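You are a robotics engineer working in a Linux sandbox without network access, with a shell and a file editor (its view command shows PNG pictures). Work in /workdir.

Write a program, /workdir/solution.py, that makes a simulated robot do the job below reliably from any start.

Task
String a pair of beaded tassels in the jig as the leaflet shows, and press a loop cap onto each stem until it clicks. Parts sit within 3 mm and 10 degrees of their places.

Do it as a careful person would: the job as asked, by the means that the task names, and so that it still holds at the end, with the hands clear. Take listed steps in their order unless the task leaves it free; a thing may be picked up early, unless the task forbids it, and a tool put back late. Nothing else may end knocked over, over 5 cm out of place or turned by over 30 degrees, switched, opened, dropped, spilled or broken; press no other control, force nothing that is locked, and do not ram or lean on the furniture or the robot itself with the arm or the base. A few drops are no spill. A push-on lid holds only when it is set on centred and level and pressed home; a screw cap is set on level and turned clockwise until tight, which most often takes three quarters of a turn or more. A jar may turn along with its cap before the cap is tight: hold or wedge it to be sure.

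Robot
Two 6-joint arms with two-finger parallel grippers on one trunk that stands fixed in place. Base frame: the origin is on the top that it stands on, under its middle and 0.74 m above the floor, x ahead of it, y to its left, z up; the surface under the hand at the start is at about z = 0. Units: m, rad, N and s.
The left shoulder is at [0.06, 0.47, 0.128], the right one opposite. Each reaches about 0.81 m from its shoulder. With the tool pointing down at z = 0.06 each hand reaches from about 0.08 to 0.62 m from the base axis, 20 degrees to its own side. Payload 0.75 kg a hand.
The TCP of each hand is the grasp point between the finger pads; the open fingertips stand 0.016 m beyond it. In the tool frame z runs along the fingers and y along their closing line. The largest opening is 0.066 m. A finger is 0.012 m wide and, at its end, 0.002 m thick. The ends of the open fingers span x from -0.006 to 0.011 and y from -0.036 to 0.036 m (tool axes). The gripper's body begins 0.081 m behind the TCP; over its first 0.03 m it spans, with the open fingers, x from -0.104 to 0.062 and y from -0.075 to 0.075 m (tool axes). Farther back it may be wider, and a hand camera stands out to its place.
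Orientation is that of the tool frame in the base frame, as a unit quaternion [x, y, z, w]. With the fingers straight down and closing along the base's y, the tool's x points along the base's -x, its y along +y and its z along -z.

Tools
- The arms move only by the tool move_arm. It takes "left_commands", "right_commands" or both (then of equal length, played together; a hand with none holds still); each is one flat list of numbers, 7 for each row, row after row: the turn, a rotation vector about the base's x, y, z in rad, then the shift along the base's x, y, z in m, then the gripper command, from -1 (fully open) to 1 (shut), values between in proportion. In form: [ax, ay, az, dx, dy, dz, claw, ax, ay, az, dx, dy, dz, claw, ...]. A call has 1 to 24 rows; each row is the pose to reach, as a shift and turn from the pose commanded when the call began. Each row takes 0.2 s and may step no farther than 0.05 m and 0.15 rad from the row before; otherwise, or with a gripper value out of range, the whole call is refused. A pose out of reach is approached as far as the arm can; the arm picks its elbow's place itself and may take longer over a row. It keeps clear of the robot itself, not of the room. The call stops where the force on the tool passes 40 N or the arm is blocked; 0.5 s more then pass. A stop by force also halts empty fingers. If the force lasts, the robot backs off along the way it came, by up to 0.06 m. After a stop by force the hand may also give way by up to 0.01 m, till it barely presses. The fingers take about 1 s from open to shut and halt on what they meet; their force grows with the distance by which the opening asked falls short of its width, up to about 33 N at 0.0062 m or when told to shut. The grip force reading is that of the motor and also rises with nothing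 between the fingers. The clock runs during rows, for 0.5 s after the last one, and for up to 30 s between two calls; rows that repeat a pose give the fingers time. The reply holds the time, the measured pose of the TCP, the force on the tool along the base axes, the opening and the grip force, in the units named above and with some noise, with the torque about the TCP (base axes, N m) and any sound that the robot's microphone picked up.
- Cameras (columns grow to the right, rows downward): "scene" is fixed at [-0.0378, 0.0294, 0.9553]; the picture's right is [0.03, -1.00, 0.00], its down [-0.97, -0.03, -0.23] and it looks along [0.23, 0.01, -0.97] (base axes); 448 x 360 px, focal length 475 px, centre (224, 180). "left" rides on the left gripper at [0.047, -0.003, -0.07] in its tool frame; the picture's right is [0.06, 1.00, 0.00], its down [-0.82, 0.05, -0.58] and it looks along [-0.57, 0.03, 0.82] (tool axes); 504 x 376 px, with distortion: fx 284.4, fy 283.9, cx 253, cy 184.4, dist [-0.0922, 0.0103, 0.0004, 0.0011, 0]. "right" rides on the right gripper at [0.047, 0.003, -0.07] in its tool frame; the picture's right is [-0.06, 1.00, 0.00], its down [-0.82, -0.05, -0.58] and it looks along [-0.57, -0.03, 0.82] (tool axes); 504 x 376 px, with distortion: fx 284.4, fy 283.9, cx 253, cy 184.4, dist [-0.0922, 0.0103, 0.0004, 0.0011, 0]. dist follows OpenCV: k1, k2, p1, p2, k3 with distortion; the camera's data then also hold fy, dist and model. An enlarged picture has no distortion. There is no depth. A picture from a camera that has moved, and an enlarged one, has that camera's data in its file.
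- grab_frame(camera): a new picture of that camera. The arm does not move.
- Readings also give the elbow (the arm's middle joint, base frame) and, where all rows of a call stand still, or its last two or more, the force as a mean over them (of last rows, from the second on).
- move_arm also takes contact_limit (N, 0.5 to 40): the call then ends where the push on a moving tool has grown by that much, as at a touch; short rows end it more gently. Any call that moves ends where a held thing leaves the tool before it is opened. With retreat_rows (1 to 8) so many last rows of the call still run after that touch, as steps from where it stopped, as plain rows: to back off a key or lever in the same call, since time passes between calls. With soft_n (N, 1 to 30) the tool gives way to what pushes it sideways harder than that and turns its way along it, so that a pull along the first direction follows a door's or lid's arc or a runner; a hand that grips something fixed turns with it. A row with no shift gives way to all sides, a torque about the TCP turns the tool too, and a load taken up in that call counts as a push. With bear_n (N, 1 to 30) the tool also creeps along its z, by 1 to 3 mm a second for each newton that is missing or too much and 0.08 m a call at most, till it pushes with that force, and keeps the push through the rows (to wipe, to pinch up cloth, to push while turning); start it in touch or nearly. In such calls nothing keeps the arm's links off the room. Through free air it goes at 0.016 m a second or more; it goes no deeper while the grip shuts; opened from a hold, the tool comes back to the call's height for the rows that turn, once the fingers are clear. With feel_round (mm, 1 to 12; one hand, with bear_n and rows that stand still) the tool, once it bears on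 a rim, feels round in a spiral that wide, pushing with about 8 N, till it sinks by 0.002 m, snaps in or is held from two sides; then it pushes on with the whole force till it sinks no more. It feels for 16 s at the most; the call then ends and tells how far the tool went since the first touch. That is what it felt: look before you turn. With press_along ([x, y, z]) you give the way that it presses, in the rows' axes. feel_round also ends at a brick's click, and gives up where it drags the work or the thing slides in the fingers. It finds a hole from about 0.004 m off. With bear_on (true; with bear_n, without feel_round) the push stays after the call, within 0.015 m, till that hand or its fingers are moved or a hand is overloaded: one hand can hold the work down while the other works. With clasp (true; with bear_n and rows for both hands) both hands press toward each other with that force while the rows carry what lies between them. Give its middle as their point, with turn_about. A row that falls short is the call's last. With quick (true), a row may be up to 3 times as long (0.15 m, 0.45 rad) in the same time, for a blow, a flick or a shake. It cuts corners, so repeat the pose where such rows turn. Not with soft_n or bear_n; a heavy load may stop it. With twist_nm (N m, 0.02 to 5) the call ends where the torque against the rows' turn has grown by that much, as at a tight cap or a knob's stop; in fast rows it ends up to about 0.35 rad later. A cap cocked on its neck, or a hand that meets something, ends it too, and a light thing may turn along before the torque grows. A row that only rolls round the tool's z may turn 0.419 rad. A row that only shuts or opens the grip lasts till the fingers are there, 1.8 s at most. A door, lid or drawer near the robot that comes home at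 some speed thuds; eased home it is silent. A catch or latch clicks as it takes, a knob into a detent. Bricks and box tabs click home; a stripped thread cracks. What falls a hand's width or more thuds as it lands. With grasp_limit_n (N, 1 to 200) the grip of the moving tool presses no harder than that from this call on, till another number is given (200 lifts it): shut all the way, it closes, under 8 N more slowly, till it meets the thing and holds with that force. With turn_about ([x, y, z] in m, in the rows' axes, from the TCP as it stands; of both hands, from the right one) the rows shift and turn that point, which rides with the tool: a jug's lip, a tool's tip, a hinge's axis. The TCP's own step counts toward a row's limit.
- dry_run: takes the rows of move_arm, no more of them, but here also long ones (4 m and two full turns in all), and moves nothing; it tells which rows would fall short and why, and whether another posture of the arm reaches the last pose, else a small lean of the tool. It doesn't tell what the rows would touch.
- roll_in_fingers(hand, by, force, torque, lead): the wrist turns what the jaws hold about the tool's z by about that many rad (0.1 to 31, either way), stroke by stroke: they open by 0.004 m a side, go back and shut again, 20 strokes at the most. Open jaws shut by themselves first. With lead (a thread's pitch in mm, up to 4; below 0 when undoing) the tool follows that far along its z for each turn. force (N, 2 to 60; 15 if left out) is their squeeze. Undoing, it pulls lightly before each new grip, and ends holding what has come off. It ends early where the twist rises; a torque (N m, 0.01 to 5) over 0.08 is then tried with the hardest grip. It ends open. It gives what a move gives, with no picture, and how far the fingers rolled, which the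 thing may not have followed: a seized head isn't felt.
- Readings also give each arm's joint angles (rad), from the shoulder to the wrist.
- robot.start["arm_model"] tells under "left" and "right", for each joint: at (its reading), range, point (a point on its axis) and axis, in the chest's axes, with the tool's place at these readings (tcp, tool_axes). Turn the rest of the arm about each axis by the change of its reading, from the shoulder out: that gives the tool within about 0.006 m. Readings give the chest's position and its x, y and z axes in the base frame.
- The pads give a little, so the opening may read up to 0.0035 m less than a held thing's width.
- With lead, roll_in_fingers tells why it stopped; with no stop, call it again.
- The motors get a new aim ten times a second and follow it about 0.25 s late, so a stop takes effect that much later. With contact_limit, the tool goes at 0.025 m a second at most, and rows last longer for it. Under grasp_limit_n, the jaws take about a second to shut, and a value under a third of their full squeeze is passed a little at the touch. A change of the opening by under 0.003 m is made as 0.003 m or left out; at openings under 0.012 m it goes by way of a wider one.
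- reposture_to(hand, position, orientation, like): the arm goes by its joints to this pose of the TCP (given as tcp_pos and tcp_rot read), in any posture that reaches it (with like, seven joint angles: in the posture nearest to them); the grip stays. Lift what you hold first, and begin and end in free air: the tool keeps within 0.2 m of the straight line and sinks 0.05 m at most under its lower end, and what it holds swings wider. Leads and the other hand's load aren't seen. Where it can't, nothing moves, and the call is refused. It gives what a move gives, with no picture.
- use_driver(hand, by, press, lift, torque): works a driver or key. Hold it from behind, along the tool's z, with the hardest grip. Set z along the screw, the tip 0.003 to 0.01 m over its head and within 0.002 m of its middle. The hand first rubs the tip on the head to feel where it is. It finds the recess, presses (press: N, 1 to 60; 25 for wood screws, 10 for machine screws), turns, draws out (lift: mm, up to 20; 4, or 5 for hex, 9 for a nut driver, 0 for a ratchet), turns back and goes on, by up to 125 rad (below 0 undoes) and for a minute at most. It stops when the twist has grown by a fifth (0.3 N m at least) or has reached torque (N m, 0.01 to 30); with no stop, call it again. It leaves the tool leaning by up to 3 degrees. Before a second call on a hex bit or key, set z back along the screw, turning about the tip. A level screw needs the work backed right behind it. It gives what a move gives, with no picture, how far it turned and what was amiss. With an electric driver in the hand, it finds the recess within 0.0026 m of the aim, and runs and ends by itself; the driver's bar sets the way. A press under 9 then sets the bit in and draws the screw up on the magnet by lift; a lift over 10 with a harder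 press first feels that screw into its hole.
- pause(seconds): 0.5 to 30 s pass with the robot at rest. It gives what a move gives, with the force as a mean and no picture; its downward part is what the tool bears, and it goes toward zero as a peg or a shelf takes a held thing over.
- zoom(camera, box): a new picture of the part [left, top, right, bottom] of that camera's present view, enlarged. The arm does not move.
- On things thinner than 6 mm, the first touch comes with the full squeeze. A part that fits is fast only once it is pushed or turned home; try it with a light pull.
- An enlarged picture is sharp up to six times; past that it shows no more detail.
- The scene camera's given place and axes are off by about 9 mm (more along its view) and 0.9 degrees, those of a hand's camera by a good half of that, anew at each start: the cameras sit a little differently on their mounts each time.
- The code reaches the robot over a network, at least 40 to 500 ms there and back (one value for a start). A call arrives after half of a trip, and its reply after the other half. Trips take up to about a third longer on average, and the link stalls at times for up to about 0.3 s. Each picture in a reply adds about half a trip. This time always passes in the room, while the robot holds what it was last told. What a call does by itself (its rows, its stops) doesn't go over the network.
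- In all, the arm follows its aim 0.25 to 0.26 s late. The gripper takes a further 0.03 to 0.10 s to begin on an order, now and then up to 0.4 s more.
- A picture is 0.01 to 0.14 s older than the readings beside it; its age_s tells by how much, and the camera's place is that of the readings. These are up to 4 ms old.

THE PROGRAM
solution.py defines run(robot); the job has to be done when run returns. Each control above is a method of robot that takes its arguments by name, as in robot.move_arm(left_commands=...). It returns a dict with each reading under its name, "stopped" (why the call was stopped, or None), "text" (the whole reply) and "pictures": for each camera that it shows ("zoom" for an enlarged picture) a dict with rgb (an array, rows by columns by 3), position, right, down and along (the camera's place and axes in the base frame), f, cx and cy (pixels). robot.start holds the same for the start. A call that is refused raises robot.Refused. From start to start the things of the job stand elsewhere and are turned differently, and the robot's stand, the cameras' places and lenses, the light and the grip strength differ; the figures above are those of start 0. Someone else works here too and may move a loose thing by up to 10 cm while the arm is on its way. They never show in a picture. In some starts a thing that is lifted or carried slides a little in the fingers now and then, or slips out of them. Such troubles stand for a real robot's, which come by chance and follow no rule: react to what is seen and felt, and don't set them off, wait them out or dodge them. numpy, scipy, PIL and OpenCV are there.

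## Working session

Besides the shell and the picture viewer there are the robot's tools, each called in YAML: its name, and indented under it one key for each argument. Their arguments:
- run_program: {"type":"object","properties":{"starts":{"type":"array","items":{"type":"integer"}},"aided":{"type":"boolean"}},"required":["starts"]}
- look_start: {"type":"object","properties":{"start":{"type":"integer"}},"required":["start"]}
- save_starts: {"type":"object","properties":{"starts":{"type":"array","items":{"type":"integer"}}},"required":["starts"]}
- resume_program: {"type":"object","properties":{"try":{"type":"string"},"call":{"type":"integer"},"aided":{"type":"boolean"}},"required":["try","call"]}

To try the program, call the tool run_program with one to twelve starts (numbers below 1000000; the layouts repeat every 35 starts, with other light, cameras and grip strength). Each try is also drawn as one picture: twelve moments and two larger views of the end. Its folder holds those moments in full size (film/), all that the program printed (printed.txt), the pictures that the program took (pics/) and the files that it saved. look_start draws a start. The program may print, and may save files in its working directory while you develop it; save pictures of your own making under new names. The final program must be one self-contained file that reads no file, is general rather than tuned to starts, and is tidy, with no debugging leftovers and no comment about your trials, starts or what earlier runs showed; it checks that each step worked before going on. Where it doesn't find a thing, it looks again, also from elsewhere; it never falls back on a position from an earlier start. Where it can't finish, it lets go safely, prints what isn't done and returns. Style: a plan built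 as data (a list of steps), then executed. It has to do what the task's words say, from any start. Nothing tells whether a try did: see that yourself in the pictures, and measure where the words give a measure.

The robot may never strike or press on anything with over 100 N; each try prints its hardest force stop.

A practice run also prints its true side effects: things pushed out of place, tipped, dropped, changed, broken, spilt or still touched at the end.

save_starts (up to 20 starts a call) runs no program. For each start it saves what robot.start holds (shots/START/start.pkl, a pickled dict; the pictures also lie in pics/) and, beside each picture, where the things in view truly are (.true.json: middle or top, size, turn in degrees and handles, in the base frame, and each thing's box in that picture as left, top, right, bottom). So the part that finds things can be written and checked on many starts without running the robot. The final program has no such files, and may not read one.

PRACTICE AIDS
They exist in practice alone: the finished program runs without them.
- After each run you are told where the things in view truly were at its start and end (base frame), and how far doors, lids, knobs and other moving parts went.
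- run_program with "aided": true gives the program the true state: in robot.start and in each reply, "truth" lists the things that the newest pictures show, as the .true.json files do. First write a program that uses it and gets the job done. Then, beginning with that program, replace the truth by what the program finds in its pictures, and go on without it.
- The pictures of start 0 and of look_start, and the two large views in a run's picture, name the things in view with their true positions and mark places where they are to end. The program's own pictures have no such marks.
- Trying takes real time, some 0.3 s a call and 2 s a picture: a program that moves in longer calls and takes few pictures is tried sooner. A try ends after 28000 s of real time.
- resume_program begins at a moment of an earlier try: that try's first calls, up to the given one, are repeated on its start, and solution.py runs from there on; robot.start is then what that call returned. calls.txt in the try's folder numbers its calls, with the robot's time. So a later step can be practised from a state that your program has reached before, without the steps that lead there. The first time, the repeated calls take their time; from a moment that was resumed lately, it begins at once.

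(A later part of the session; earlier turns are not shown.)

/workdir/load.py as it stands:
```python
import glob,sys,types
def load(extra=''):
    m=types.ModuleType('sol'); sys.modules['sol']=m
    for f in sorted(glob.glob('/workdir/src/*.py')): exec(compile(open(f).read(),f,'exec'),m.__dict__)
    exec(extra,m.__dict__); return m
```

View /workdir/runs/044_start244/film.png

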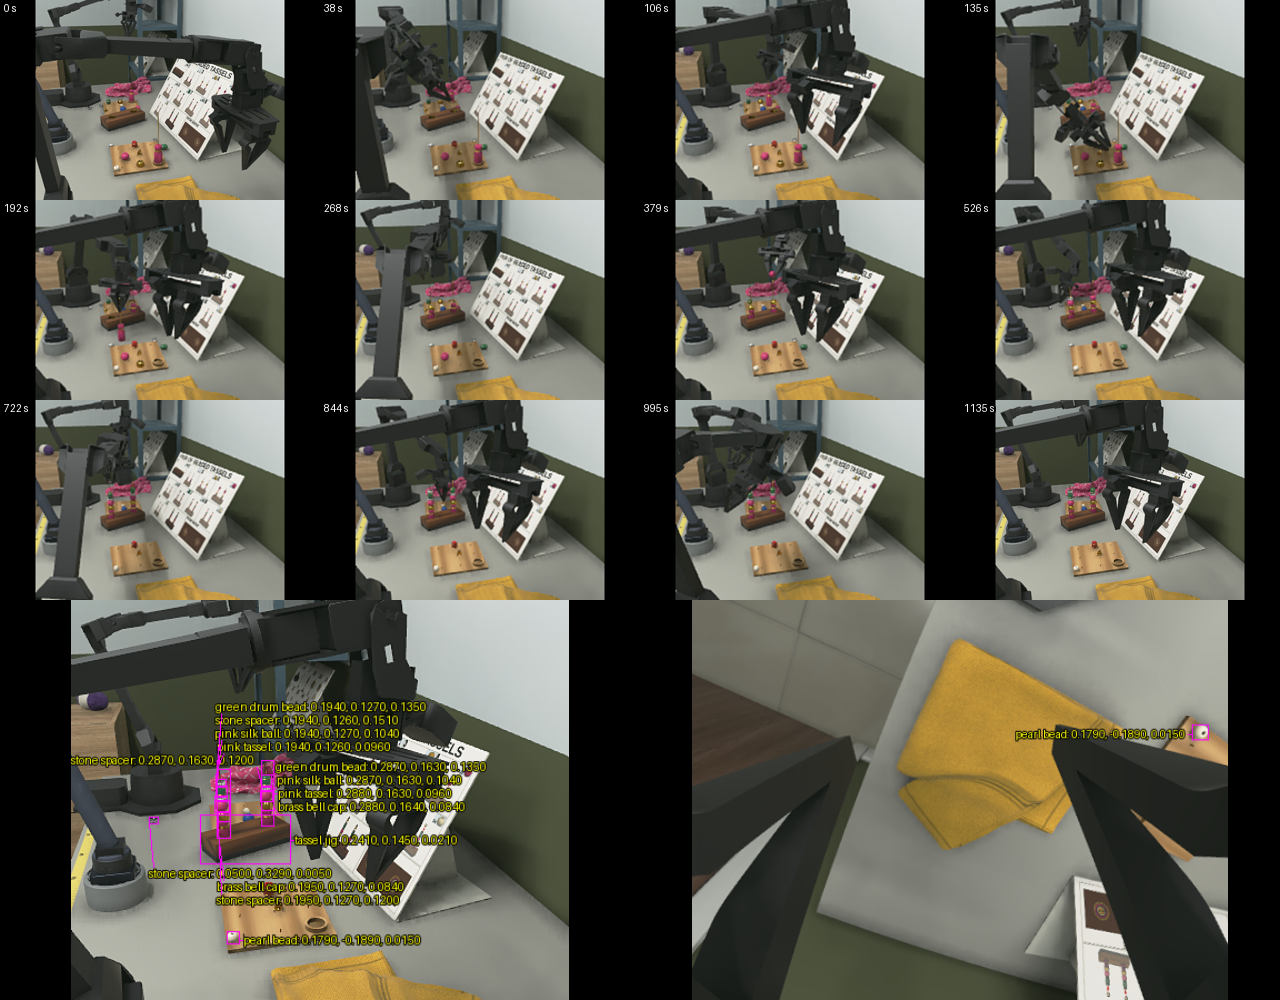

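```bash
cd /workdir && mkdir -p old/src_044 && cp src/*.py old/src_044/ && cp solution.py old/solution_044.py && wc -l src/*.py && cat src/e_stock.py
```

```text
    83 src/a_base.py
   168 src/b_kin.py
   130 src/c_cal.py
   191 src/c_fit.py
   121 src/c_things.py
   172 src/c_u_scene.py
   172 src/d_arm.py
    94 src/e_room.py
   253 src/e_stock.py
   186 src/f_grasp.py
   178 src/g_look.py
   237 src/h_skills.py
    82 src/i_cap.py
    95 src/j_job.py
  2162 total


# ---------------------------------------------------------------- the room and its parts

# Poses of the left hand (x, y, z, yaw, pitch, roll) that the right hand mirrors.
READY, PARKED = (0.25, 0.22, 0.26, 0, 0, 0), (0.28, 0.48, 0.27, -30, 10, 0)
SURVEY = [(0.23, 0.14, 0.24, 70, 35, 5), (0.22, 0.36, 0.24, 60, 35, -25), (0.14, 0.22, 0.24, 20, 30, 0),
          (0.14, 0.16, 0.23, -20, -15, -10), (0.33, 0.18, 0.24, -40, -5, -5), (0.22, 0.25, 0.23, -50, -35, 0),
          (0.19, 0.36, 0.24, -60, 5, 0), (0.31, 0.35, 0.24, -80, 25, 10), (0.33, 0.22, 0.24, -100, 30, 20),
          (0.25, 0.38, 0.24, -130, 35, 0), (0.23, 0.15, 0.24, -170, 35, 10), (0.24, 0.24, 0.24, -190, 30, 0)]
SURVEY_VARIANTS = [(0, 0, 0, 0, 0, 0), (0, 0.02, 0.015, 12, 0, 0), (0, 0.01, 0.03, -10, 5, 0)]


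def mirrored(arm, place):
    x, y, z, yaw, pitch, roll = place
    return Pose(np.array([x, y * arm.side, z]), tool_axes(yaw * arm.side * DEG, pitch * DEG, roll * arm.side * DEG))


def survey(arms, variant):
    """Views of the whole table from both hands, which stay above all that stands on it."""
    def go(place):
        follow_together({arm: [arm.kinematics.posture(*mirrored(arm, place))] for arm in arms})

    views = []
    go(READY)
    for place in SURVEY:
        go(np.add(place, SURVEY_VARIANTS[variant % len(SURVEY_VARIANTS)]))
        views += [arm.look() for arm in arms]
    go(READY)
    go(PARKED)
    return views


def fit_part(kind, guesses, patches, **options):
    """The best fit from some guesses; for a loop cap, with the turn of its loop."""
    if kind.shape is not CAP:
        return best_fit(kind.shape, guesses, patches, **options)
    looped = []
    for body in (fit(CAP, guess, patches, **options) for guess in guesses):
        around = [patch(view, body.position, LOOPED_CAP.extent + 3 * MM, view.held) for view in patches]
        looped += search(LOOPED_CAP, around, body.axes @ about(2, np.arange(0, 180, 12) * DEG), [0, 0, 0], 1)
    return best_fit(LOOPED_CAP, looped, patches, **options)


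def fit_resting(kind, views, ground, count, earlier=(), reach=7 * MM):
    """A kind's best pose near a point of the ground: upright, or with its axis in one of count directions."""
    others, play, options = directions(count, 0 if kind.two_ended else -1), 15 * DEG, {}
    if kind.shape is TASSEL:
        others, play = about(2, np.arange(0, 360, 6) * DEG) @ about(1, 91 * DEG), 3 * DEG
        options = {"widths": (3, 2, 1.5, 1, 0.7, 0.5, 0.4)}
    patches, fits = [patch(view, ground + UP * kind.foot, kind.span + reach + 3 * MM) for view in views], []
    for orientations, depth, play in ((np.eye(3)[None], 0, 2 * DEG), (others, 3 * MM * (len(views) > 1), play)):
        offsets = np.outer(-(orientations[:, 2] @ kind.shape.points.T).min(1) - kind.foot, UP)
        guesses = search(kind.shape, patches, orientations, [reach, reach, depth], 2 + count // 100, offsets)
        if kind.two_ended and orientations is others:
            guesses += [*earlier, *search_rims(kind.shape, best_fit(kind.shape, guesses, patches), patches)]
        if kind.shape is CAP and orientations is others:
            guesses += [Pose(guess.position, guess.axes @ about(0, np.pi)) for guess in guesses[:2]]
        found = fit_part(kind, guesses, patches, leeway=([4 * MM, 4 * MM, 1.5 * MM], play), **options)
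        aloft = found.position[2] + (kind.shape.points @ found.axes[2]).min() - ground[2]
        fits.append(found._replace(evidence=found.evidence - 3 * max(abs(aloft) / MM - 5, 0)))
    return fits[1] if fits[1].evidence > fits[0].evidence + 3 * len(views) else fits[0]


class Part:
    """Something loose: the kinds that it may be, each with its best pose, and the close views of it."""

    def __init__(self, fits, surety):
        self.surety, self.views, self.known, self.failures = surety, [], False, 0
        # Where it lies from the nearest pin, and which way a silk ball's flat underside is known to face.
        self.off_pin, self.underside = X, 0 * X
        self.weigh(fits)

    def weigh(self, fits):
        self.fits = fits
        self.assume(max(fits, key=lambda kind: fits[kind].evidence))

    def assume(self, kind):
        self.kind, self.pose = kind, Pose(*self.fits[kind][:2])

    def doubt(self, kind):
        """A cost for taking it to be of a kind."""
        if kind not in self.fits:
            return np.inf
        behind = max(found.score for found in self.fits.values()) - self.fits[kind].score
        return 12 * behind - 4 * np.log(self.surety) + 2 * self.failures

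    def prising(self):
        """The turn that rolls a bead off a pin which is wedged in its side; zero if none is."""
        wedged = self.kind.two_ended and 5.5 * MM < norm(self.off_pin) < self.kind.width / 2 - 1.2 * MM
        return np.cross(UP, unit(self.off_pin)) * 30 * DEG * wedged

    def columns(self):
        """Upright cylinders (x, y, radius, top) that hold it."""
        if self.kind.shape is TASSEL:
            along, radii = np.array([[-19, 0, 20, *range(40, 134, 10)], [14, 13, 13] + [5] * 10]) * MM
            x, y, z = (self.pose.position + along[:, None] * self.pose.axes[:, 2]).T
            return list(zip(x, y, radii, z + radii))
        points, (x, y, z) = self.kind.shape.points @ self.pose.axes.T, self.pose.position
        columns = [(x, y, norm(points[:, :2]).max(), z + points[:, 2].max())]
        if self.kind.shape is CAP:
            x, y, z = self.pose.position + self.pose.axes[:, 2] * LOOP_HEIGHT
            columns.append((x, y, 5 * MM, z + 5 * MM))
        return columns


HOVER = 3 * MM


class Stem:
    """A socket of the jig and what is strung in it."""

    def __init__(self, arm, socket):
        self.arm, self.strung = arm, []
        self.place(socket)

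    def place(self, socket):
        self.socket, self.tip = socket, socket + UP * (TASSEL_LENGTH - SOCKET_DEPTH)

    def bare(self):
        """The length of stem above the last part."""
        return TASSEL_LENGTH - sum(kind.rise for kind in self.strung)

    def top(self):
        """Where the last part's origin rests."""
        kind = self.strung[-1]
        return self.tip + UP * (kind.foot - (CAP_DEPTH if kind.shape is CAP else self.bare() + kind.rise))

    def stations(self, kind, gap=6 * MM):
        """Where the next part's origin is just before it goes on, and where it is let go."""
        if kind.shape is TASSEL:
            return [self.socket + UP * (kind.foot + HOVER + 2 * MM), self.socket + UP * (kind.foot - SOCKET_DEPTH + MM)]
        depth = CAP_DEPTH if kind.shape is CAP else min(self.bare() - gap, 45 * MM)
        return [self.tip + UP * (kind.foot + HOVER), self.tip + UP * (kind.foot - depth)]

    def columns(self):
        x, y, z = self.tip
        columns = [(x, y, 3 * MM, z)] if self.strung else []
        for kind, top in zip(self.strung, z - TASSEL_LENGTH + np.cumsum([kind.rise for kind in self.strung])):
            columns.append((x, y, kind.shape.radius, top + (26 * MM if kind.shape is CAP else 0)))
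        return columns


class Room:
    """The table and what is on it."""

    def __init__(self, arms, views, features):
        self.arms, self.parts, self.blanks, self.surveys, self.fruitless = arms, [], [], 0, 0
        self.overview = Overview(views, 14 * MM, 1.5 * MM)
        self.jig, self.leaflet = find_jig(views), find_leaflet(features, self.overview)
        self.boards = find_boards(views)
        self.clutter = find_clutter(self.overview, self.boxes())
        sockets = self.sockets_near([arm.kinematics.shoulder for arm in arms])
        self.stems = [Stem(arm, socket) for arm, socket in zip(arms, sockets)]
        self.find_parts(views)
        self.fixtures = ROBOT_COLUMNS + [(*part.pose.position[:2], 19 * MM, PIN_TOP + MM) for part in self.parts
                                         if part.kind.shape is TASSEL]

    def update(self, views):
        """Takes in a new survey."""
        self.fruitless += 1
        with contextlib.suppress(Trouble):
            self.jig = find_jig(views)
        self.boards = max(find_boards(views), self.boards, key=len)
        for stem, socket in zip(self.stems, self.sockets_near([stem.socket for stem in self.stems])):
            if norm(socket - stem.socket) > 4 * MM:
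                stem.place(socket)
        self.find_parts(views)

    def pins(self):
        """The tops of the boards' pins."""
        pattern = grid([-1, 0, 1], [-1, 0, 1], [0]) * PIN_PITCH
        feet = np.reshape([board.position + pattern @ board.axes.T for board in self.boards], (-1, 3))
        return feet * [1, 1, 0] + UP * PIN_TOP

    def sockets(self):
        return self.jig.position * [1, 1, 0] + UP * JIG_SIZE[2] + np.outer([1, -1], self.lengthwise()) * SOCKET_OFFSET

    def sockets_near(self, points):
        """The sockets in the order that brings them nearest to two points."""
        return min([self.sockets(), self.sockets()[::-1]], key=lambda pair: sum(norm(pair - points) ** 4))

    def has_clicked(self, stem):
        return any(norm(place - stem.tip) < 45 * MM for arm in self.arms for place in arm.clicks)

    def lengthwise(self):
        return unit(self.jig.axes[:, 0] * [1, 1, 0])

    def boxes(self):
        return [self.leaflet, solid(self.jig, JIG_SIZE), *(solid(board, BOARD_SIZE) for board in self.boards)]

    def obstacles(self, arm, without=()):
        """All but some parts or stems, with the other arm parked."""
        things = [thing for thing in self.parts + self.stems if thing not in without]
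        columns = self.fixtures + [(PARKED[0], -arm.side * PARKED[1], 0.11, 0.6)]
        columns += [(x, y, 2.5 * MM, z) for x, y, z in self.pins()]
        return Obstacles(self, arm, columns + [column for thing in things for column in thing.columns()])

    def ground(self, point):
        """The point of the table, a board or the jig under another; at an edge, one between their heights."""
        around = point * [1, 1, 0] + 6 * MM * heading(np.arange(6))
        tops = [(box_distance(box, around) < 0) * (box.position[2] + box.half[2]) for box in self.boxes()[1:]]
        return np.r_[point[:2], np.max(tops, 0).mean()]

    def sightings(self, views):
        """Rows of a colour, a point where something small of that colour shows, and how clearly.

        Fainter signs count when surveys have not led to the part that is sought."""
        keenness = 1 + 0.3 * max(self.fruitless - 1, 0)
        for z, on_jig in ((11 * MM, False), (JIG_SIZE[2] + 8 * MM, True)):
            overview = Overview(views, z, 1.2 * MM)
            cells = overview.ground
            area = (box_distance(self.boxes()[1], cells * [1, 1, 0]) < 0) == on_jig
            area &= (cells[..., 0] > 0) & (np.abs(cells[..., 1]) < 0.52)
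            area &= (self.overview.at(self.clutter, cells) > 9 * MM) & (box_distance(self.leaflet, cells) > -4 * MM)
            for x, y, radius in [column[:3] for column in ROBOT_COLUMNS] + [(*s[:2], 22 * MM) for s in self.sockets()]:
                area &= norm(cells[..., :2] - [x, y]) > radius
            maps = {colour: cv2.GaussianBlur(np.float32(mask), (0, 0), 4) * 1.8
                    for colour, mask in colour_masks(overview.tint).items()}
            maps["plain"] = overview.glints() / 2
            for colour, image in maps.items():
                for cell in map(tuple, overview.peaks(image * keenness, 0.5, 14 * MM)):
                    if area[cell]:
                        yield colour, cells[cell], min(image[cell] * keenness, 1)

    def find_parts(self, views):
        parts, self.parts, self.stale = [], [], False
        self.surveys += 1
        for colour, point, clearness in self.sightings(views):
            near = best_views(views, point + 12 * MM * heading(np.arange(6)), 4)
            if near:
                fits = {kind: fit_resting(kind, near, self.ground(point), 40)
                        for kind in KINDS.values() if kind.colour == colour}
                score = max(found.score for found in fits.values())
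                parts.append(Part(fits, clearness * np.clip(score / 0.4, 0.1, 1)))
                parts[-1].failures = 3 * sum(norm((point - blank)[:2]) < 8 * MM for blank in self.blanks)
        for part in sorted(parts, key=lambda part: -part.surety):
            same = [other for other in self.parts if norm((part.pose.position - other.pose.position)[:2]) < 11 * MM]
            if same:
                same[0].fits = {**part.fits, **same[0].fits}
            elif part.surety > 0.3:
                part.off_pin = min((part.pose.position - self.pins()) * [1, 1, 0], key=norm, default=X)
                self.parts.append(part)
        DEV('stock', self)  # dev

    def likeliest(self, kind, arm):
        """The part that is best taken for a kind by an arm, or None."""
        def cost(part):
            place = part.pose.position
            astray = min(box_distance(box, place) for box in self.boxes()[1:])
            return part.doubt(kind) + (astray / 0.08) ** 2 - 2 * np.tanh(place[1] * arm.side / 0.1) - part.known

        return min((part for part in self.parts if cost(part) < 16), key=cost, default=None)
```

```bash
cd /workdir && cat src/h_skills.py
```

```text
# ---------------------------------------------------------------- picking up and putting down

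GRIP_FORCE, PRISING_FORCE, PAD_GIVE = 28, 26, 1.6 * MM
BETWEEN_ARMS = 0.2 * X
Pick = namedtuple("Pick", "arm grasp direct cost")


def choose_pick(room, stem, part, detours):
    """The best way to take a part: by either arm, perhaps brushing other beads, perhaps only to set it down anew."""
    beads = [other for other in room.parts if other.kind.shape is not TASSEL]
    looker = next((arm for arm in room.arms if part.views and part.views[-1].kinematics is arm.kinematics), stem.arm)
    ways = [(4 * (arm is not looker) + 20 * brushing + 14 * (1 + detours) * (not direct), arm, brushing, direct)
            for arm in room.arms for brushing in (False, True) for direct in (True, False)]
    best = Pick(looker, None, False, np.inf)
    for penalty, arm, brushing, direct in sorted(ways, key=lambda way: way[0])[:None if part.known else 2]:
        if best.cost < penalty + 5:
            break
        costs = ((PITCHES - np.clip(PITCHES, *LEANS)) / (20 * DEG)) ** 2
        if direct:
            costs = pitch_costs(room.obstacles(arm, [stem, part]), part.kind, stem.stations(part.kind))
        near = arm.pose().axes if part.views and arm is looker else None
        grasp = best_grasp(room.obstacles(arm, [part] + beads * brushing), part, costs, near)
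        if grasp and grasp.cost + penalty < best.cost:
            best = Pick(arm, grasp, direct, grasp.cost + penalty)
    DEV('pick', part, best)  # dev
    return best


def is_above(arm, grasp):
    here = arm.pose()
    off = arm.miss(shifted(grasp.tool, grasp.way), PAD_SPOTS[1])
    return norm(off[:2]) < 10 * MM and abs(off[2]) < 15 * MM and norm(turn_of(here.axes @ grasp.tool.axes.T)) < 20 * DEG


def descend(arm, tool, way):
    """Brings the open fingers to a pose along a way, and exactly so at its end."""
    arm.settle(shifted(tool, way - 13 * MM * unit(way)), PAD_SPOTS[1], [2 * MM, 2 * MM, 5 * MM], tries=2)
    sag = arm.sag
    arm.settle(tool, PAD_SPOTS[1], [1.5 * MM, 1.5 * MM, MM], 0.15, 3)
    if arm.support > TOUCH:
        arm.sag = sag
        arm.lift(MM, 0.15)


def prise(arm, twist):
    """Rolls the held bead off a pin, bearing on it so that the board stays down."""
    here, foot, depth = arm.pose(), leading_end(arm.load[0], within(arm.pose(), arm.load[1])), 6 * MM
    for share in np.r_[0, np.linspace(0, 1, 8)]:
        arm.glide(shifted(rolled(here, foot, share * twist), -UP * depth), 0.3)
        depth = min(depth + 0.25 * MM * (PRISING_FORCE - arm.support), 18 * MM)


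def feels_like(kind, opening):
    """Tells whether shut jaws stand as wide as a kind is, and no nearer to the width of another of its colour."""
    misfits = {other: abs(other.width - PAD_GIVE - opening) for other in KINDS.values() if other.colour == kind.colour}
    return opening > 0.6 * MM and misfits[kind] == min(misfits.values()) < 3 * MM


def grip(room, arm, part, grasp):
    """Takes a part from above it and lifts it; tells whether the jaws found it."""
    kind, arm.jaws = part.kind, grasp.jaws
    descend(arm, grasp.tool, grasp.way)
    DEV('grasp', arm, grasp)  # dev
    arm.set_jaws(0, grasp_limit_n=GRIP_FORCE)
    DEV('shut', arm)  # dev
    if feels_like(kind, arm.opening):
        room.parts.remove(part)
        arm.load = kind, within(inverse(arm.pose()), Pose(part.pose.position, part.pose.axes))
        if arm.load[1].axes[:, 2] @ grasp.held.axes[:, 2] < 0:
            arm.load = kind, Pose(arm.load[1].position, arm.load[1].axes @ about(0, np.pi))
        if part.prising().any():
            prise(arm, part.prising())
    else:
        arm.set_jaws(grasp.jaws)
        part.views, part.known, part.failures = [], False, part.failures + 1
    arm.lift(norm(grasp.way), 0.4)
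    return arm.load is not None


def put_down(room, arm, near):
    """Sets the load on a free spot of the table."""
    goal = resting_place(arm, room.obstacles(arm), near)
    travel(room, arm, shifted(goal, UP * APPROACH))
    descend(arm, goal, UP * APPROACH)
    kind, held = arm.load
    part, arm.load = Part({kind: Fit(*within(arm.pose(), held), 1, 1)}, 1.0), None
    part.underside = -part.pose.axes[:, 2] * (kind.shape is BALL)
    room.parts.append(part)
    arm.set_jaws(max(kind.width + 10 * MM, 16 * MM))
    arm.lift(APPROACH)
    DEV('put down', kind.name, part.pose.position * 1e3, angle_between(part.pose.axes[:, 2], UP) / DEG)  # dev


def empty_hands(room):
    for arm in room.arms:
        if arm.is_holding():
            put_down(room, arm, arm.pose().position)
        arm.load = None


def fetch(room, stem, kind):
    """Gets a part of a kind into a hand that can string it, and returns that arm."""
    empty_hands(room)
    detours = 0
    for _ in range(24):
        part = room.likeliest(kind, stem.arm)
        if room.stale or part is None:
            if room.fruitless >= len(SURVEY_VARIANTS):
                break
            take_stock(room)
            continue
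        part.assume(kind)
        part.underside = part.underside * (detours < 2 and part.failures < 3)
        arm, grasp, direct, _ = choose_pick(room, stem, part, detours)
        if part.known and grasp is None:
            part.views, part.known, part.failures = [], False, part.failures + 3
        elif part.known and is_above(arm, grasp):
            if grip(room, arm, part, grasp):
                if direct:
                    room.fruitless = 0
                    return arm
                examine_load(arm)
                put_down(room, arm, BETWEEN_ARMS)
                detours += 1
        else:
            if grasp and (part.known or not part.views):
                arm.jaws, goal = grasp.jaws, shifted(grasp.tool, grasp.way)
            else:
                arm = arm if part.views else min(room.arms, key=lambda arm: -arm.side * part.pose.position[1])
                shunned = part.views[-1].position if part.views else None
                goal = viewpoint(arm, room.obstacles(arm), part.pose.position, shunned)
            travel(room, arm, goal)
            if not examine(room, arm, part):
                room.parts.remove(part)
                room.blanks.append(part.pose.position)
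                room.stale = part.surety > 0.7 and part.failures < 3
    raise Trouble(f"no {kind.name} could be found and taken")


# ---------------------------------------------------------------- stringing

# How far each try at threading aims aside: across the jaws' closing line and along it.
NUDGES = np.array([(0, 0), (0, 0), (-1, 0), (1, 0), (0, 1), (0, -1)]) * 1.6 * MM


def upright(arm, place):
    """The tool's pose, nearest to the present one, that has the held part upright at a place."""
    held, tool = arm.load[1], arm.pose().axes
    tool = swing(tool @ held.axes[:, 2], UP) @ tool
    return Pose(place - tool @ held.position, tool)


def load_stations(arm, stem):
    return stem.stations(arm.load[0], max(6 * MM, overhang(*arm.load) + 3 * MM))


def bring(room, arm, stem):
    """Carries the load near its target, and measures both."""
    examine_load(arm)
    kind, held = arm.load
    places = load_stations(arm, stem)
    tools = within(Pose(places[0], about(2, YAWS)), inverse(held))
    costs = deliveries(room.obstacles(arm, [stem]), kind, pick_row(held, None), places)[0]
    costs += 0.15 * np.sum(np.square(arm.kinematics.posture(*tools) - arm.q), 1)
    hover = cheapest(tools, costs, f"no way to string the {kind.name} as it is held")
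    if kind.shape is TASSEL:
        stem.place(np.r_[locate(room, arm, hover, SOCKET, stem.socket)[:2], JIG_SIZE[2]])
    else:
        stem.tip = locate(room, arm, hover, rod(min(stem.bare() - 2 * MM, 12 * MM)), stem.tip)


def is_astray(arm, place, lag):
    """Tells whether the load is seen tilted, or its leading end beside or above the place where it should be."""
    examine_load(arm)
    kind, pose = arm.load[0], within(arm.pose(), arm.load[1])
    off = leading_end(kind, pose) - place
    aside = norm(off[:2]) > (6 if kind.shape is TASSEL else 4) * MM
    return aside or off[2] > lag or angle_between(pose.axes[:, 2], UP) > 14 * DEG


def thread(room, arm, stem, nudge):
    """Lowers the load over the stem, or into the socket; if it meets a rim instead, lifts it again and says no."""
    travel(room, arm, upright(arm, load_stations(arm, stem)[0] + UP * 7 * MM), 0.5)
    examine_load(arm)
    (above, below), along = load_stations(arm, stem), unit(arm.pose().axes[:, 1] * [1, 1, 0])
    hover, end = upright(arm, above + nudge @ [np.cross(UP, along), along]), leading_end(*arm.load)
    arm.settle(hover, end, [0.7 * MM, 0.7 * MM, 1.8 * MM], 0.15, 6)
    DEV('hover', arm, hover, end)  # dev
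    first = HOVER + 9 * MM
    depths = np.unique(np.clip([0, 24 * MM, np.inf], first, max(above[2] - below[2], first)))
    for depth in depths:
        goal, lag = shifted(hover, -UP * depth), (5.3 if depth == first else 8) * MM
        halt = arm.glide(goal, 0.1)
        DEV('down', arm, goal, end)  # dev
        arm.check_load()
        blocked = halt or arm.miss(goal, end)[2] > lag
        if blocked or depth in depths[[0, -1]] and is_astray(arm, goal.position + goal.axes @ end, lag):
            arm.follow(arm.line(shifted(hover, UP * 14 * MM)), 0.3)
            return False
    return True


def withdraw(arm, stem, opening):
    """Opens the fingers and lifts them clear of a stem."""
    arm.load = None
    arm.set_jaws(opening)
    arm.lift(max(stem.tip[2] + 30 * MM - arm.pose().position[2], 30 * MM), 0.6)


def string(room, stem, kind):
    """Puts a tassel into its socket or a part onto its stem, and sees it in its place."""
    arm = fetch(room, stem, kind)
    for nudge in NUDGES:
        bring(room, arm, stem)
        if thread(room, arm, stem, nudge):
            withdraw(arm, stem, max(kind.width + 10 * MM, 16 * MM))
            if not confirm(room, arm, stem, kind, GLIMPSED):
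                raise Trouble(f"the {kind.name} does not show in its place")
            return
    raise Trouble(f"the {kind.name} does not go on")


def confirm(room, arm, stem, kind, least):
    """Counts a part as strung unless it is not to be seen in its place."""
    stem.strung.append(kind)
    found = None
    try:
        found = find_topmost(room, arm, stem, least)
        DEV('done', arm, stem)  # dev
    finally:
        placed = found is not None or kind.shape is CAP and room.has_clicked(stem)
        if not placed:
            stem.strung.pop()
            room.stale = True
    return placed
```

```bash
cd /workdir && cat src/g_look.py src/f_grasp.py
```

```text
# ---------------------------------------------------------------- going about and looking closely

# The least share of a shape's edges that shows a thing: beyond doubt, where it is sought, where it was just put.
CLEAR, SEEN, GLIMPSED = 0.52, 0.36, 0.22
# How far from where one arm has seen a thing the other may see it.
SEARCH_REACH = 12 * MM


def go(room, arm, goal, pace=1.0):
    """Takes an arm to a pose by a clear way, stopping at each corner; after a halt, by another way."""
    def attempt():
        for post in room.obstacles(arm).route(arm.q, arm.kinematics.posture(*goal), arm.spheres()):
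            arm.follow([post], pace)

    try:
        attempt()
    except Halt:
        attempt()


def is_parked(arm):
    return norm(arm.pose().position - mirrored(arm, PARKED).position) < 0.04


def park(room, arm):
    if not is_parked(arm):
        go(room, arm, mirrored(arm, PARKED))


def travel(room, arm, goal, pace=1.0):
    """Takes an arm to a pose, once the other arm is out of the way."""
    for other in room.arms:
        if other is not arm:
            park(room, other)
    go(room, arm, goal, pace)


def take_stock(room):
    for arm in room.arms:
        park(room, arm)
        arm.jaws = WIDEST
    room.update(survey(room.arms, room.surveys))


def whole(kind):
    return LOOPED_CAP if kind.shape is CAP else kind.shape


def examine(room, arm, part):
    """Looks at a part from where the arm is; tells whether it is there."""
    place, sought = part.pose.position, part.kind
    view = arm.look() if part.kind.shape is TASSEL else arm.zoom(place, 24 * MM)
    part.views = [other for other in part.views[-2:] if other.kinematics is arm.kinematics] + [view]
    if not part.known:
        fits = {kind: fit_resting(kind, part.views, room.ground(place), 300, [earlier])
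                for kind, earlier in part.fits.items()}
        part.weigh({kind: found for kind, found in fits.items()
                    if colour_at(view, arm.grey, found.position, kind.shape.radius) == kind.colour} or fits)
    shape, patches = whole(part.kind), [patch(view, part.pose.position, part.kind.span + 7 * MM)]
    guesses = search(shape, patches, [part.pose.axes], [4 * MM, 4 * MM, 0], 1)
    found = best_fit(shape, guesses, patches, leeway=([3 * MM, 3 * MM, 0.7 * MM], 2 * DEG))
    DEV('examine', shape, found, view, Pose(place, part.pose.axes), part, colour_at(view, arm.grey, found.position, shape.radius))  # dev
    if found.score < SEEN or colour_at(view, arm.grey, found.position, shape.radius) != part.kind.colour:
        return False
    stands = angle_between(found.axes[:, 2], UP) < 7 * DEG
    if stands:
        found = found._replace(axes=swing(found.axes[:, 2], UP) @ found.axes)
    apart = max(angle_between(other.position - place, view.position - place) for other in part.views)
    if part.known or stands and part.kind is sought or apart > 20 * DEG:
        part.known, part.surety = True, 1.0
        part.weigh({part.kind: found})
        if shape is BALL and shows_flat(view, found):
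            part.underside = found.axes[:, 2]
            DEV('flat', part.underside)  # dev
    return True


def leading_end(kind, pose):
    return pose.position - pose.axes[:, 2] * kind.foot


def likelier(found, other, held):
    """Of two fits of a load, the first, which starts from how it was held, unless the other is clearly better."""
    lead = 2 + min(angle_between(other.axes[:, 2], held.axes[:, 2]) / (5 * DEG), 3)
    return other if other.evidence > found.evidence + lead else found


def fit_held_tassel(arm, kind, held):
    """How a tassel hangs from the fingers, by its silhouette since its fringe has no clean edges; or None."""
    view = arm.zoom(within(arm.pose(), held).position, 36 * MM).in_tool()
    patches = [patch(pink_silhouette(view, arm.grey), held.position, 40 * MM)]
    options = {"leeway": (np.multiply([1.5, 0.5, 0.4], MM), np.multiply([0.7, 3, 1], DEG)), "pivot": kind.hold}
    guesses = [Pose(held.position + X * shift + (held.axes - axes)[:, 2] * kind.hold, axes)
               for shift in (-2 * MM, 2 * MM) for axes in about(1, np.arange(-14, 15, 2) * DEG) @ held.axes]
    found = likelier(fit(TASSEL_OUTLINE, held, patches, **options),
                     best_fit(TASSEL_OUTLINE, guesses, patches, **options), held)
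    DEV('held', TASSEL_OUTLINE, found, view, held)  # dev
    head = found.position + found.axes[:, 2] * 25 * MM
    return found if colour_at(view, arm.grey, head, 16 * MM) == kind.colour else None


def fit_held_bead(arm, kind, held):
    """How a bead or cap lies between the pads, or None."""
    view = arm.zoom(within(arm.pose(), held).position, kind.span + 6 * MM).in_tool()
    patches = [patch(view, held.position, kind.span + 10 * MM, held=True)]
    options = {"leeway": ([2 * MM, 0.5 * MM, MM], 4 * DEG), "pivot": kind.hold}
    guesses = search(kind.shape, patches, held.axes @ directions(120, 0.3), [5 * MM, MM, 3 * MM], 3)
    if kind.two_ended:
        guesses += search_rims(kind.shape, best_fit(kind.shape, guesses, patches, **options), patches)
    found = likelier(fit(whole(kind), held, patches, **options), fit_part(kind, guesses, patches, **options), held)
    DEV('held', whole(kind), found, view, held)  # dev
    return found if found.score > (SEEN + GLIMPSED) / 2 else None


def examine_load(arm):
    """Measures how the part lies in the fingers."""
    kind, held = arm.load
    if not is_hidden(kind, held):
        found = (fit_held_tassel if kind.shape is TASSEL else fit_held_bead)(arm, kind, held)
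        if found is None:
            raise Trouble(f"the {kind.name} does not lie in the fingers as it should")
        arm.load = kind, Pose(*found[:2])


def find_upright(arm, shape, place, reach, colour=None, least=SEEN):
    """Looks for an upright shape near a place whose height is about known; gives the fit or None."""
    view = arm.zoom(place, min(shape.extent, shape.radius + 6 * MM) + reach + 4 * MM)
    patches = [patch(view, place, shape.extent + reach + 5 * MM)]
    level_view = angle_between(view.position - place, UP) > 50 * DEG
    turns, cells = (np.arange(0, 180, 15) * DEG, 1 + (reach > 5 * MM)) if shape is LOOPED_CAP else ([0], 3)
    middles = (np.arange(cells) * 2 + 1 - cells) * reach / cells
    cell = [reach / cells, reach / cells, 3 * MM * level_view]
    guesses = [search(shape, patches, [about(2, turned)], cell, 1, [x, y, 0])[0]
               for turned, x, y in grid(turns, middles, middles)]
    found = best_fit(shape, guesses, patches, widths=(0.6, 0.4, 0.3, 0.25, 0.25),
                     leeway=([3 * MM, 3 * MM, (0.3 + level_view) * MM], np.multiply([1.5, 1.5, 10], DEG)))
    DEV('target', shape, found, view, Pose(place, np.eye(3)), None, colour_at(view, arm.grey, found.position, shape.radius))  # dev
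    if found.score > least and colour in (None, colour_at(view, arm.grey, found.position, shape.radius)):
        return found
    return None


def locate(room, arm, hover, shape, place):
    """Carries the load round a target till two sights of it cross; gives that point."""
    sights, lines = [stem.socket + UP * 30 * MM - place for stem in room.stems if stem.strung], []
    for least in (CLEAR, CLEAR, CLEAR, SEEN, SEEN, SEEN):
        travel(room, arm, lookout(arm, room.obstacles(arm), hover, place, shape.radius + 7 * MM, sights))
        found, camera = find_upright(arm, shape, place, SEARCH_REACH, least=least), arm.sight(arm.q).position
        sights.append(place - camera)
        if found:
            ray = unit(found.position - camera)
            lines.append(np.c_[np.eye(3), found.position] - np.outer(ray, np.r_[ray, ray @ found.position]))
            for other in lines[:-1]:
                rows = np.vstack([other, lines[-1], 0.2 * np.r_[UP, place[2]]])
                point, misfit = np.linalg.lstsq(rows[:, :3], rows[:, 3], rcond=None)[:2]
                DEV('crossing', point * 1e3, np.sqrt(misfit) * 1e3)  # dev
                if misfit[0] < MM ** 2:
                    return point
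    room.stale = True
    raise Trouble("the stem or its socket is not to be seen")


def find_topmost(room, arm, stem, least=SEEN):
    """Looks, from several sides if need be, for a stem's last part in its place; gives the fit or None."""
    kind, shunned = stem.strung[-1], None
    shape, place, colour = whole(kind), stem.top(), kind.colour
    if kind.shape is TASSEL:
        shape, place, colour, least = rod(12 * MM), stem.tip, None, SEEN
    for reach in (5 * MM, SEARCH_REACH, SEARCH_REACH):
        if shunned is not None or not arm.sight(arm.q).shows(place + shape.radius * heading(np.arange(6))).all():
            travel(room, arm, viewpoint(arm, room.obstacles(arm), place, shunned))
        found = find_upright(arm, shape, place, reach, colour, least)
        if found:
            return found
        shunned = arm.sight(arm.q).position
    return None


# ---------------------------------------------------------------- choosing grasps

YAWS = np.arange(-180, 180, 15) * DEG
# The tool's pitch against a part's axis.
PITCHES = np.arange(-180, 180, 5) * DEG
# The tool's pitches at which its body stays off the table.
LEANS = np.array([-54, 40]) * DEG
# Where a part may lie between the pads (tool x, y, z), with a cost for being near their ends.
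PAD_SPOTS = np.array([(4, 0, 8), (4, 0, 10.5), (4, 0, 12.5), (2, 0, 13), (6, 0, 12.5), (4, 0, 14.2)]) * MM
PAD_COSTS = np.array([0, 0.3, 1, 2, 2, 5])
# Ever less careful ways to go round a part: the gap beside it, the least clearance and a cost.
ALLOWANCES = [(5.5 * MM, 0.5 * MM, 0), (3 * MM, 0.5 * MM, 2), (2.5 * MM, -MM, 8), (2 * MM, -3.5 * MM, 22)]
APPROACH, TASSEL_APPROACH = 32 * MM, 72 * MM
Grasp = namedtuple("Grasp", "tool way jaws held cost")


def within(outer, inner):
    """A pose that is given in another's axes, in the axes of the base."""
    return Pose(outer.position + (outer.axes @ inner.position[..., None])[..., 0], outer.axes @ inner.axes)


def inverse(pose):
    axes = np.swapaxes(pose.axes, -1, -2)
    return Pose(-(axes @ pose.position[..., None])[..., 0], axes)


def shifted(pose, shift):
    return Pose(pose.position + shift, pose.axes)


def rolled(pose, pivot, twist):
    return Pose(pivot + (pose.position - pivot) @ turn(twist).T, turn(twist) @ pose.axes)


def pick_row(poses, index):
    return Pose(poses.position[index], poses.axes[index])


def cheapest(poses, costs, lack):
    if not np.isfinite(costs).any():
        raise Trouble(f"there is {lack}")
    return pick_row(poses, costs.argmin())


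def holds(kind, pitch, spot=PAD_SPOTS[2]):
    """A part's pose in the tool's axes when gripped at a pitch and at a spot of the pads."""
    axes = np.swapaxes(tool_axes(0 * pitch, pitch), -1, -2)
    return Pose(spot - axes[..., 2] * kind.hold, axes)


def load_spheres(kind, held):
    if kind.shape is TASSEL:
        along, radii = np.array([[-19, 0, 23, 54], [16, 14, 14, 8]]) * MM
    else:
        along, radii = np.zeros(1), np.array([kind.shape.extent])
    return np.c_[held.position + along[:, None] * held.axes[:, 2], radii]


def is_hidden(kind, held):
    """A tassel that hangs far off the tool's axis is behind the fingers or out of the picture."""
    return (angle_between(held.axes[..., 2], -UP) > 18 * DEG) & (kind.shape is TASSEL)


def overhang(kind, held):
    """How far the fingertips reach below a held part's lower face."""
    tips = FINGER[:2] - held.position[..., None, :]
    return -(tips @ held.axes[..., 2:])[..., 0].min(-1) - kind.foot


def pose_costs(obstacles, stations, opening, least):
    """For tool poses that go through some stations: a cost that grows with strain and narrow gaps."""
    postures = [obstacles.kinematics.posture(*station) for station in stations]
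    costs = np.max([obstacles.strain(q) for q in postures], 0)
    costs[(np.abs(np.diff(postures, axis=0)) > 1).any((0, 2))] = np.inf
    gaps = np.full(len(costs), np.inf)
    for q in postures:
        alive = np.isfinite(costs) & (gaps > least)
        gaps[alive] = np.minimum(gaps[alive], obstacles.clearance(q[alive], hand_spheres(opening)))
    return np.where(gaps > least, costs + (2.5 * MM / (np.abs(gaps - least) + 1.2 * MM)) ** 2, np.inf)


def deliveries(obstacles, kind, held, places, yaws=YAWS):
    """For each hold and each yaw: the cost of leading the part upright through some places."""
    hold, yaw = grid(np.arange(len(held.position)), np.arange(len(yaws))).T
    stations = [within(Pose(place, about(2, yaws[yaw])), inverse(pick_row(held, hold))) for place in places]
    return pose_costs(obstacles, stations, kind.width + 6 * MM, 0).reshape(-1, len(yaws))


def upright_frames(part):
    """Axes of a part with each end that may be the upper one along z, and y level."""
    ups = part.pose.axes[:, 2] * np.array([[1], [-1]])[:1 + part.kind.two_ended]
    ups = ups[ups @ part.underside < 0.5]
    return about(2, np.arctan2(ups[:, 1], ups[:, 0])) @ about(1, np.arccos(np.clip(ups[:, 2], -1, 1)))


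def best_grasp(obstacles, part, pitch_costs, near=None):
    """The cheapest grasp of a part, given what each pitch costs later on; None if there is none."""
    kind, frames = part.kind, upright_frames(part)
    end, yaw, pitch, spot = grid(*map(np.arange, map(len, (frames, YAWS, PITCHES, PAD_SPOTS)))).T
    held = holds(kind, PITCHES[pitch], PAD_SPOTS[spot])
    tool = within(Pose(part.pose.position, frames[end] @ about(2, YAWS[yaw])), inverse(held))
    costs = pitch_costs[pitch] + PAD_COSTS[spot] + (angle_between(tool.axes[:, :, 2], -UP) / 0.6) ** 2
    costs += (tool.axes[:, 2, 1] / 0.2) ** 2 + (tool.axes[:, :, 1] @ part.prising() / (4 * DEG)) ** 2
    if near is not None:
        costs += np.minimum(np.sum(np.square(tool.axes - near), (1, 2)) / 0.2, 2.5)
    usable = np.isfinite(costs) & (tool.axes[:, 2, 2] < -0.6) & (np.abs(tool.axes[:, 2, 1]) < 0.55)
    if kind.shape is CAP:
        usable &= overhang(kind, held) < 0.5 * MM
    rows = np.flatnonzero(usable)
    tool, held, costs = pick_row(tool, rows), pick_row(held, rows), costs[rows]
    way = unit(UP - tool.axes[:, :, 1] * tool.axes[:, 2:, 1]) * (TASSEL_APPROACH if kind.shape is TASSEL else APPROACH)
    stations, options = [shifted(tool, way * share) for share in (0, 0.35, 1)], []
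    if part.prising().any():
        stations.append(shifted(rolled(tool, part.pose.position, part.prising()), UP * 7 * MM))
    for gap, least, penalty in ALLOWANCES:
        jaws = max(kind.width, 10 * MM) + 2 * gap
        total = costs + penalty + pose_costs(obstacles, stations, jaws, least)
        if np.isfinite(total).any():
            i = total.argmin()
            options.append(Grasp(pick_row(tool, i), way[i], jaws, pick_row(held, i), total[i]))
            if total[i] < costs.min() + 3 + 3 * penalty:
                break
    return min(options, key=lambda grasp: grasp.cost, default=None)


def pitch_costs(obstacles, kind, places):
    """What each pitch costs when the part is led through some places."""
    costs = deliveries(obstacles, kind, holds(kind, PITCHES), [places[0] + UP * 12 * MM, places[1]]).min(1)
    best, leeway = (3 * DEG, 10 * DEG) if kind.shape is TASSEL else (8 * DEG, 40 * DEG)
    costs[np.abs(PITCHES) > 112 * DEG] = np.inf
    return costs + ((PITCHES - best) / leeway) ** 2 + 20 * is_hidden(kind, holds(kind, PITCHES))


def viewpoint(arm, obstacles, point, shunned=None):
    """A clear pose from which the camera looks down on a point, not too near a shunned place."""
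    yaw, pitch, back = grid(YAWS, np.arange(-30, 61, 15) * DEG, [45 * MM, 75 * MM, 120 * MM]).T
    axes = tool_axes(yaw, pitch)
    tools = Pose(point - axes[:, :, 2] * back[:, None] - axes[:, :, 0] * 10 * MM, axes)
    cameras = within(tools, Pose(*arm.kinematics.camera_in_tool())).position
    costs = pose_costs(obstacles, [tools], arm.jaws, 5 * MM) + back / 0.05
    costs += ((angle_between(cameras - point, UP) - 24 * DEG) / (12 * DEG)) ** 2
    costs += 0.3 * np.sum(np.square(arm.kinematics.posture(*tools) - arm.q), 1)
    if shunned is not None:
        costs += 20 * (angle_between(cameras - point, shunned - point) < 25 * DEG)
    return cheapest(tools, costs, "no place to look from")


def lookout(arm, obstacles, hover, target, size, shunned):
    """A pose near the hover from which the camera sees a target past the load, not along some shunned sights."""
    kind, held = arm.load
    offsets = grid(np.arange(-70, 71, 10), np.arange(-70, 71, 10), [-25, -10, 5, 20]) * MM
    postures = arm.kinematics.posture(hover.position + offsets, np.broadcast_to(hover.axes, (len(offsets), 3, 3)))
    view = arm.sight(arm.kinematics.posture(*hover))
    sights, load = target - offsets - view.position, within(hover, held).position - view.position
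    spots = (target - offsets)[:, None] + size * np.array([0 * X, X, -X, Y, -Y])
    costs = ~view.shows(spots).reshape(-1, 5) @ [200.0, 25, 25, 25, 25]
    beside = (angle_between(sights, load) - (kind.shape.radius + 3 * MM) / norm(load)) * norm(sights)
    costs += 80 * np.clip(1 - beside / size, 0, 1.5) ** 2
    costs += obstacles.strain(postures) + (norm(offsets) / 0.04) ** 2 + 8 * (offsets[:, 2] < 0)
    costs += np.minimum(((angle_between(sights, -UP) - 24 * DEG) / (10 * DEG)) ** 2, 10)
    costs += (np.maximum(angle_between(sights, view.axes[:, 2]) - 28 * DEG, 0) / (4 * DEG)) ** 2
    gaps = obstacles.clearance(postures, arm.spheres())
    costs += 500 * (gaps < np.where(offsets[:, 2] < 0, 10 * MM, 3 * MM))
    costs += 200 * np.clip(1 - gaps / (16 * MM), 0, 1) ** 2
    for sight in shunned:
        costs += 30 * np.exp(-angle_between(sights, sight) / (15 * DEG))
    return shifted(hover, offsets[costs.argmin()])


def resting_place(arm, obstacles, near):
    """A pose that sets the load on a free spot of the table near a point, as upright as the hand allows."""
    kind, held = arm.load
    spots = grid(np.arange(0.1, 0.43, 0.02), np.arange(-0.36, 0.37, 0.02), [0.07])
    crowding = (0.07 - obstacles.distance(spots)) / (3 * MM) + norm(spots - near) / 0.05
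    rows = np.argsort(crowding)[:12]
    spot, yaw, pitch = grid(rows, YAWS, np.linspace(*LEANS, 19)).T
    spot, axes = spot.astype(int), tool_axes(yaw, pitch)
    points = np.vstack([held.position + kind.shape.points @ held.axes.T, FINGER[:2]]) - held.position
    places = spots[spot] * [1, 1, 0] + np.outer(2.5 * MM - (axes[:, 2] @ points.T).min(1), UP)
    tools = Pose(places - axes @ held.position, axes)
    tilt = angle_between(axes @ held.axes[:, 2], UP)
    costs = crowding[spot] + pose_costs(obstacles, [tools, shifted(tools, UP * APPROACH)], kind.width + 10 * MM, 0)
    costs += (np.minimum(tilt, np.pi - tilt if kind.two_ended and kind.shape is not BALL else np.pi) / (15 * DEG)) ** 2
    return cheapest(tools, costs + 0.1 * np.sum(np.square(arm.kinematics.posture(*tools) - arm.q), 1), "no free spot")
```

```bash
cd /workdir && cat tmp/off.py && cat mont.py && python3 - <<'EOF'
import glob,json,numpy as np
fs=sorted(glob.glob('runs/044_start244/pics/*.json'),key=lambda p:int(p.split('/')[-1].split('_')[0]))
print(json.load(open(fs[-30])))
for f in fs:
    if 'zoom' in f:
        d=json.load(open(f)); p=np.array(d['position']); a=np.array(d['along']); r=np.array(d['right']); dn=np.array(d['down'])
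        w,h=d.get('width',504),d.get('height',376)
        ray=a+r*(w/2-d['cx'])/d['f']+dn*(h/2-d['cy'])/d['f']
        g=p+ray*(0.008-p[2])/ray[2]
        if g[1]>0.27 and g[0]<0.2: print(f.split('/')[-1],np.round(p*1e3),np.round(g*1e3),round(d['f']))
EOF
```

```text
import sys,glob,json,pickle,time
sys.path.insert(0,'/workdir')
import load, numpy as np, cv2
S=load.load("def DEV(*a): pass")
def surveys(run,start):
    st=pickle.load(open(f'shots/{start}/start.pkl','rb'))
    kin={h:S.Kinematics(st,h) for h in S.HANDS}
    files=sorted(glob.glob(f'runs/{run}/pics/*.json'))
    seq=[]
    for f in files:
        n,cam=f.split('/')[-1][:-5].split('_')[:2]
        if f.endswith('true.json'): continue
        seq.append((int(n),cam,f))
    groups=[[]]
    for n,cam,f in seq:
        if n==0: continue
        if cam=='zoom':
            if groups[-1]: groups.append([])
            continue
        groups[-1].append((n,cam,f))
    out=[]
    for g in groups:
        while len(g)>=24:
            vs=[]
            for n,cam,f in g[:24]:
                p=json.load(open(f)); p['rgb']=cv2.imread(f[:-5]+'.png')[...,::-1].copy()
                vs.append((p,kin[cam]))
            out.append(vs); g=g[24:]
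    return st,kin,out
class A: pass
def setup(run,start):
    st,kin,sv=surveys(run,start)
    views=[S.View(p,k,0.0659) for p,k in sv[0]]
    models=[kin[h] for h in S.HANDS]
    feats,ag=S.calibrate(models,views); print('agree',ag)
    motion=S.level(models,views)
    arms=[]
    for h in S.HANDS:
        a=A(); a.kinematics=kin[h]; a.hand=h; a.side=1 if h=='left' else -1; a.snags=[]; a.clicks=[]; arms.append(a)
    room=S.Room(arms,views,feats@S.turn(motion[:3]).T+motion[3:])
    later=[[S.View(p,k,0.0659) for p,k in s] for s in sv[1:]]
    return room,views,later
def listing(room):
    for p in room.parts: print('  ',p.kind.name,np.round(p.pose.position*1e3),'sure %.2f'%p.surety,{k.name:round(f.score,2) for k,f in p.fits.items()})
def cached(run,levelled=True):
    s=int(run.split('start')[1]); st,kin,sv=surveys(run,s)
    before,after,feats=pickle.load(open(f'tmp/cal/{run}.pkl','rb'))
    for h,e in zip(S.HANDS,after if levelled else before): kin[h].errors=e.copy()
    arms=[]
    for h in S.HANDS:
        a=A(); a.kinematics=kin[h]; a.hand=h; a.side=1 if h=='left' else -1; a.snags=[]; a.clicks=[]; arms.append(a)
    things=json.load(open(f'shots/{s}/pics/000_scene.true.json'))['things']
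    return arms,[[S.View(p,k,0.0659) for p,k in v] for v in sv],feats,things
RUNS=[f[8:-4] for f in sorted(glob.glob('tmp/cal/*.pkl'))]
import sys, cv2, numpy as np
def mont(files, out, cols=4, scale=1.0, labels=None):
    ims=[cv2.imread(f) if isinstance(f,str) else f for f in files]
    h=max(i.shape[0] for i in ims); w=max(i.shape[1] for i in ims)
    rows=(len(ims)+cols-1)//cols
    M=np.zeros((rows*h,cols*w,3),np.uint8)
    for k,i in enumerate(ims):
        r,c=divmod(k,cols); M[r*h:r*h+i.shape[0],c*w:c*w+i.shape[1]]=i
        if labels: cv2.putText(M,str(labels[k]),(c*w+4,r*h+18),0,0.55,(0,255,255),1,cv2.LINE_AA)
    if scale!=1: M=cv2.resize(M,None,fx=scale,fy=scale,interpolation=cv2.INTER_AREA if scale<1 else cv2.INTER_CUBIC)
    cv2.imwrite(out,M)
if __name__=='__main__':
    mont(sys.argv[4:],sys.argv[1],int(sys.argv[2]),float(sys.argv[3]),[f.split('/')[-1][:-4] for f in sys.argv[4:]])
{'position': [0.3655, 0.0934, 0.139], 'right': [-0.9259, -0.3245, 0.1933], 'down': [-0.1083, 0.7186, 0.687], 'along': [-0.3618, 0.6151, -0.7005], 'f': 964.7, 'cx': 224.1, 'cy': 466.2, 'age_s': 0.088}
315_zoom.json [124. 357. 123.] [167. 358.   8.] 1030
322_zoom.json [232. 362.  97.] [167. 360.   8.] 895
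328_zoom.json [231. 360.  96.] [134. 359.   8.] 1183
456_zoom.json [ 87. 351. 125.] [116. 334.   8.] 1032
617_zoom.json [214. 370. 138.] [173. 431.   8.] 1116
```

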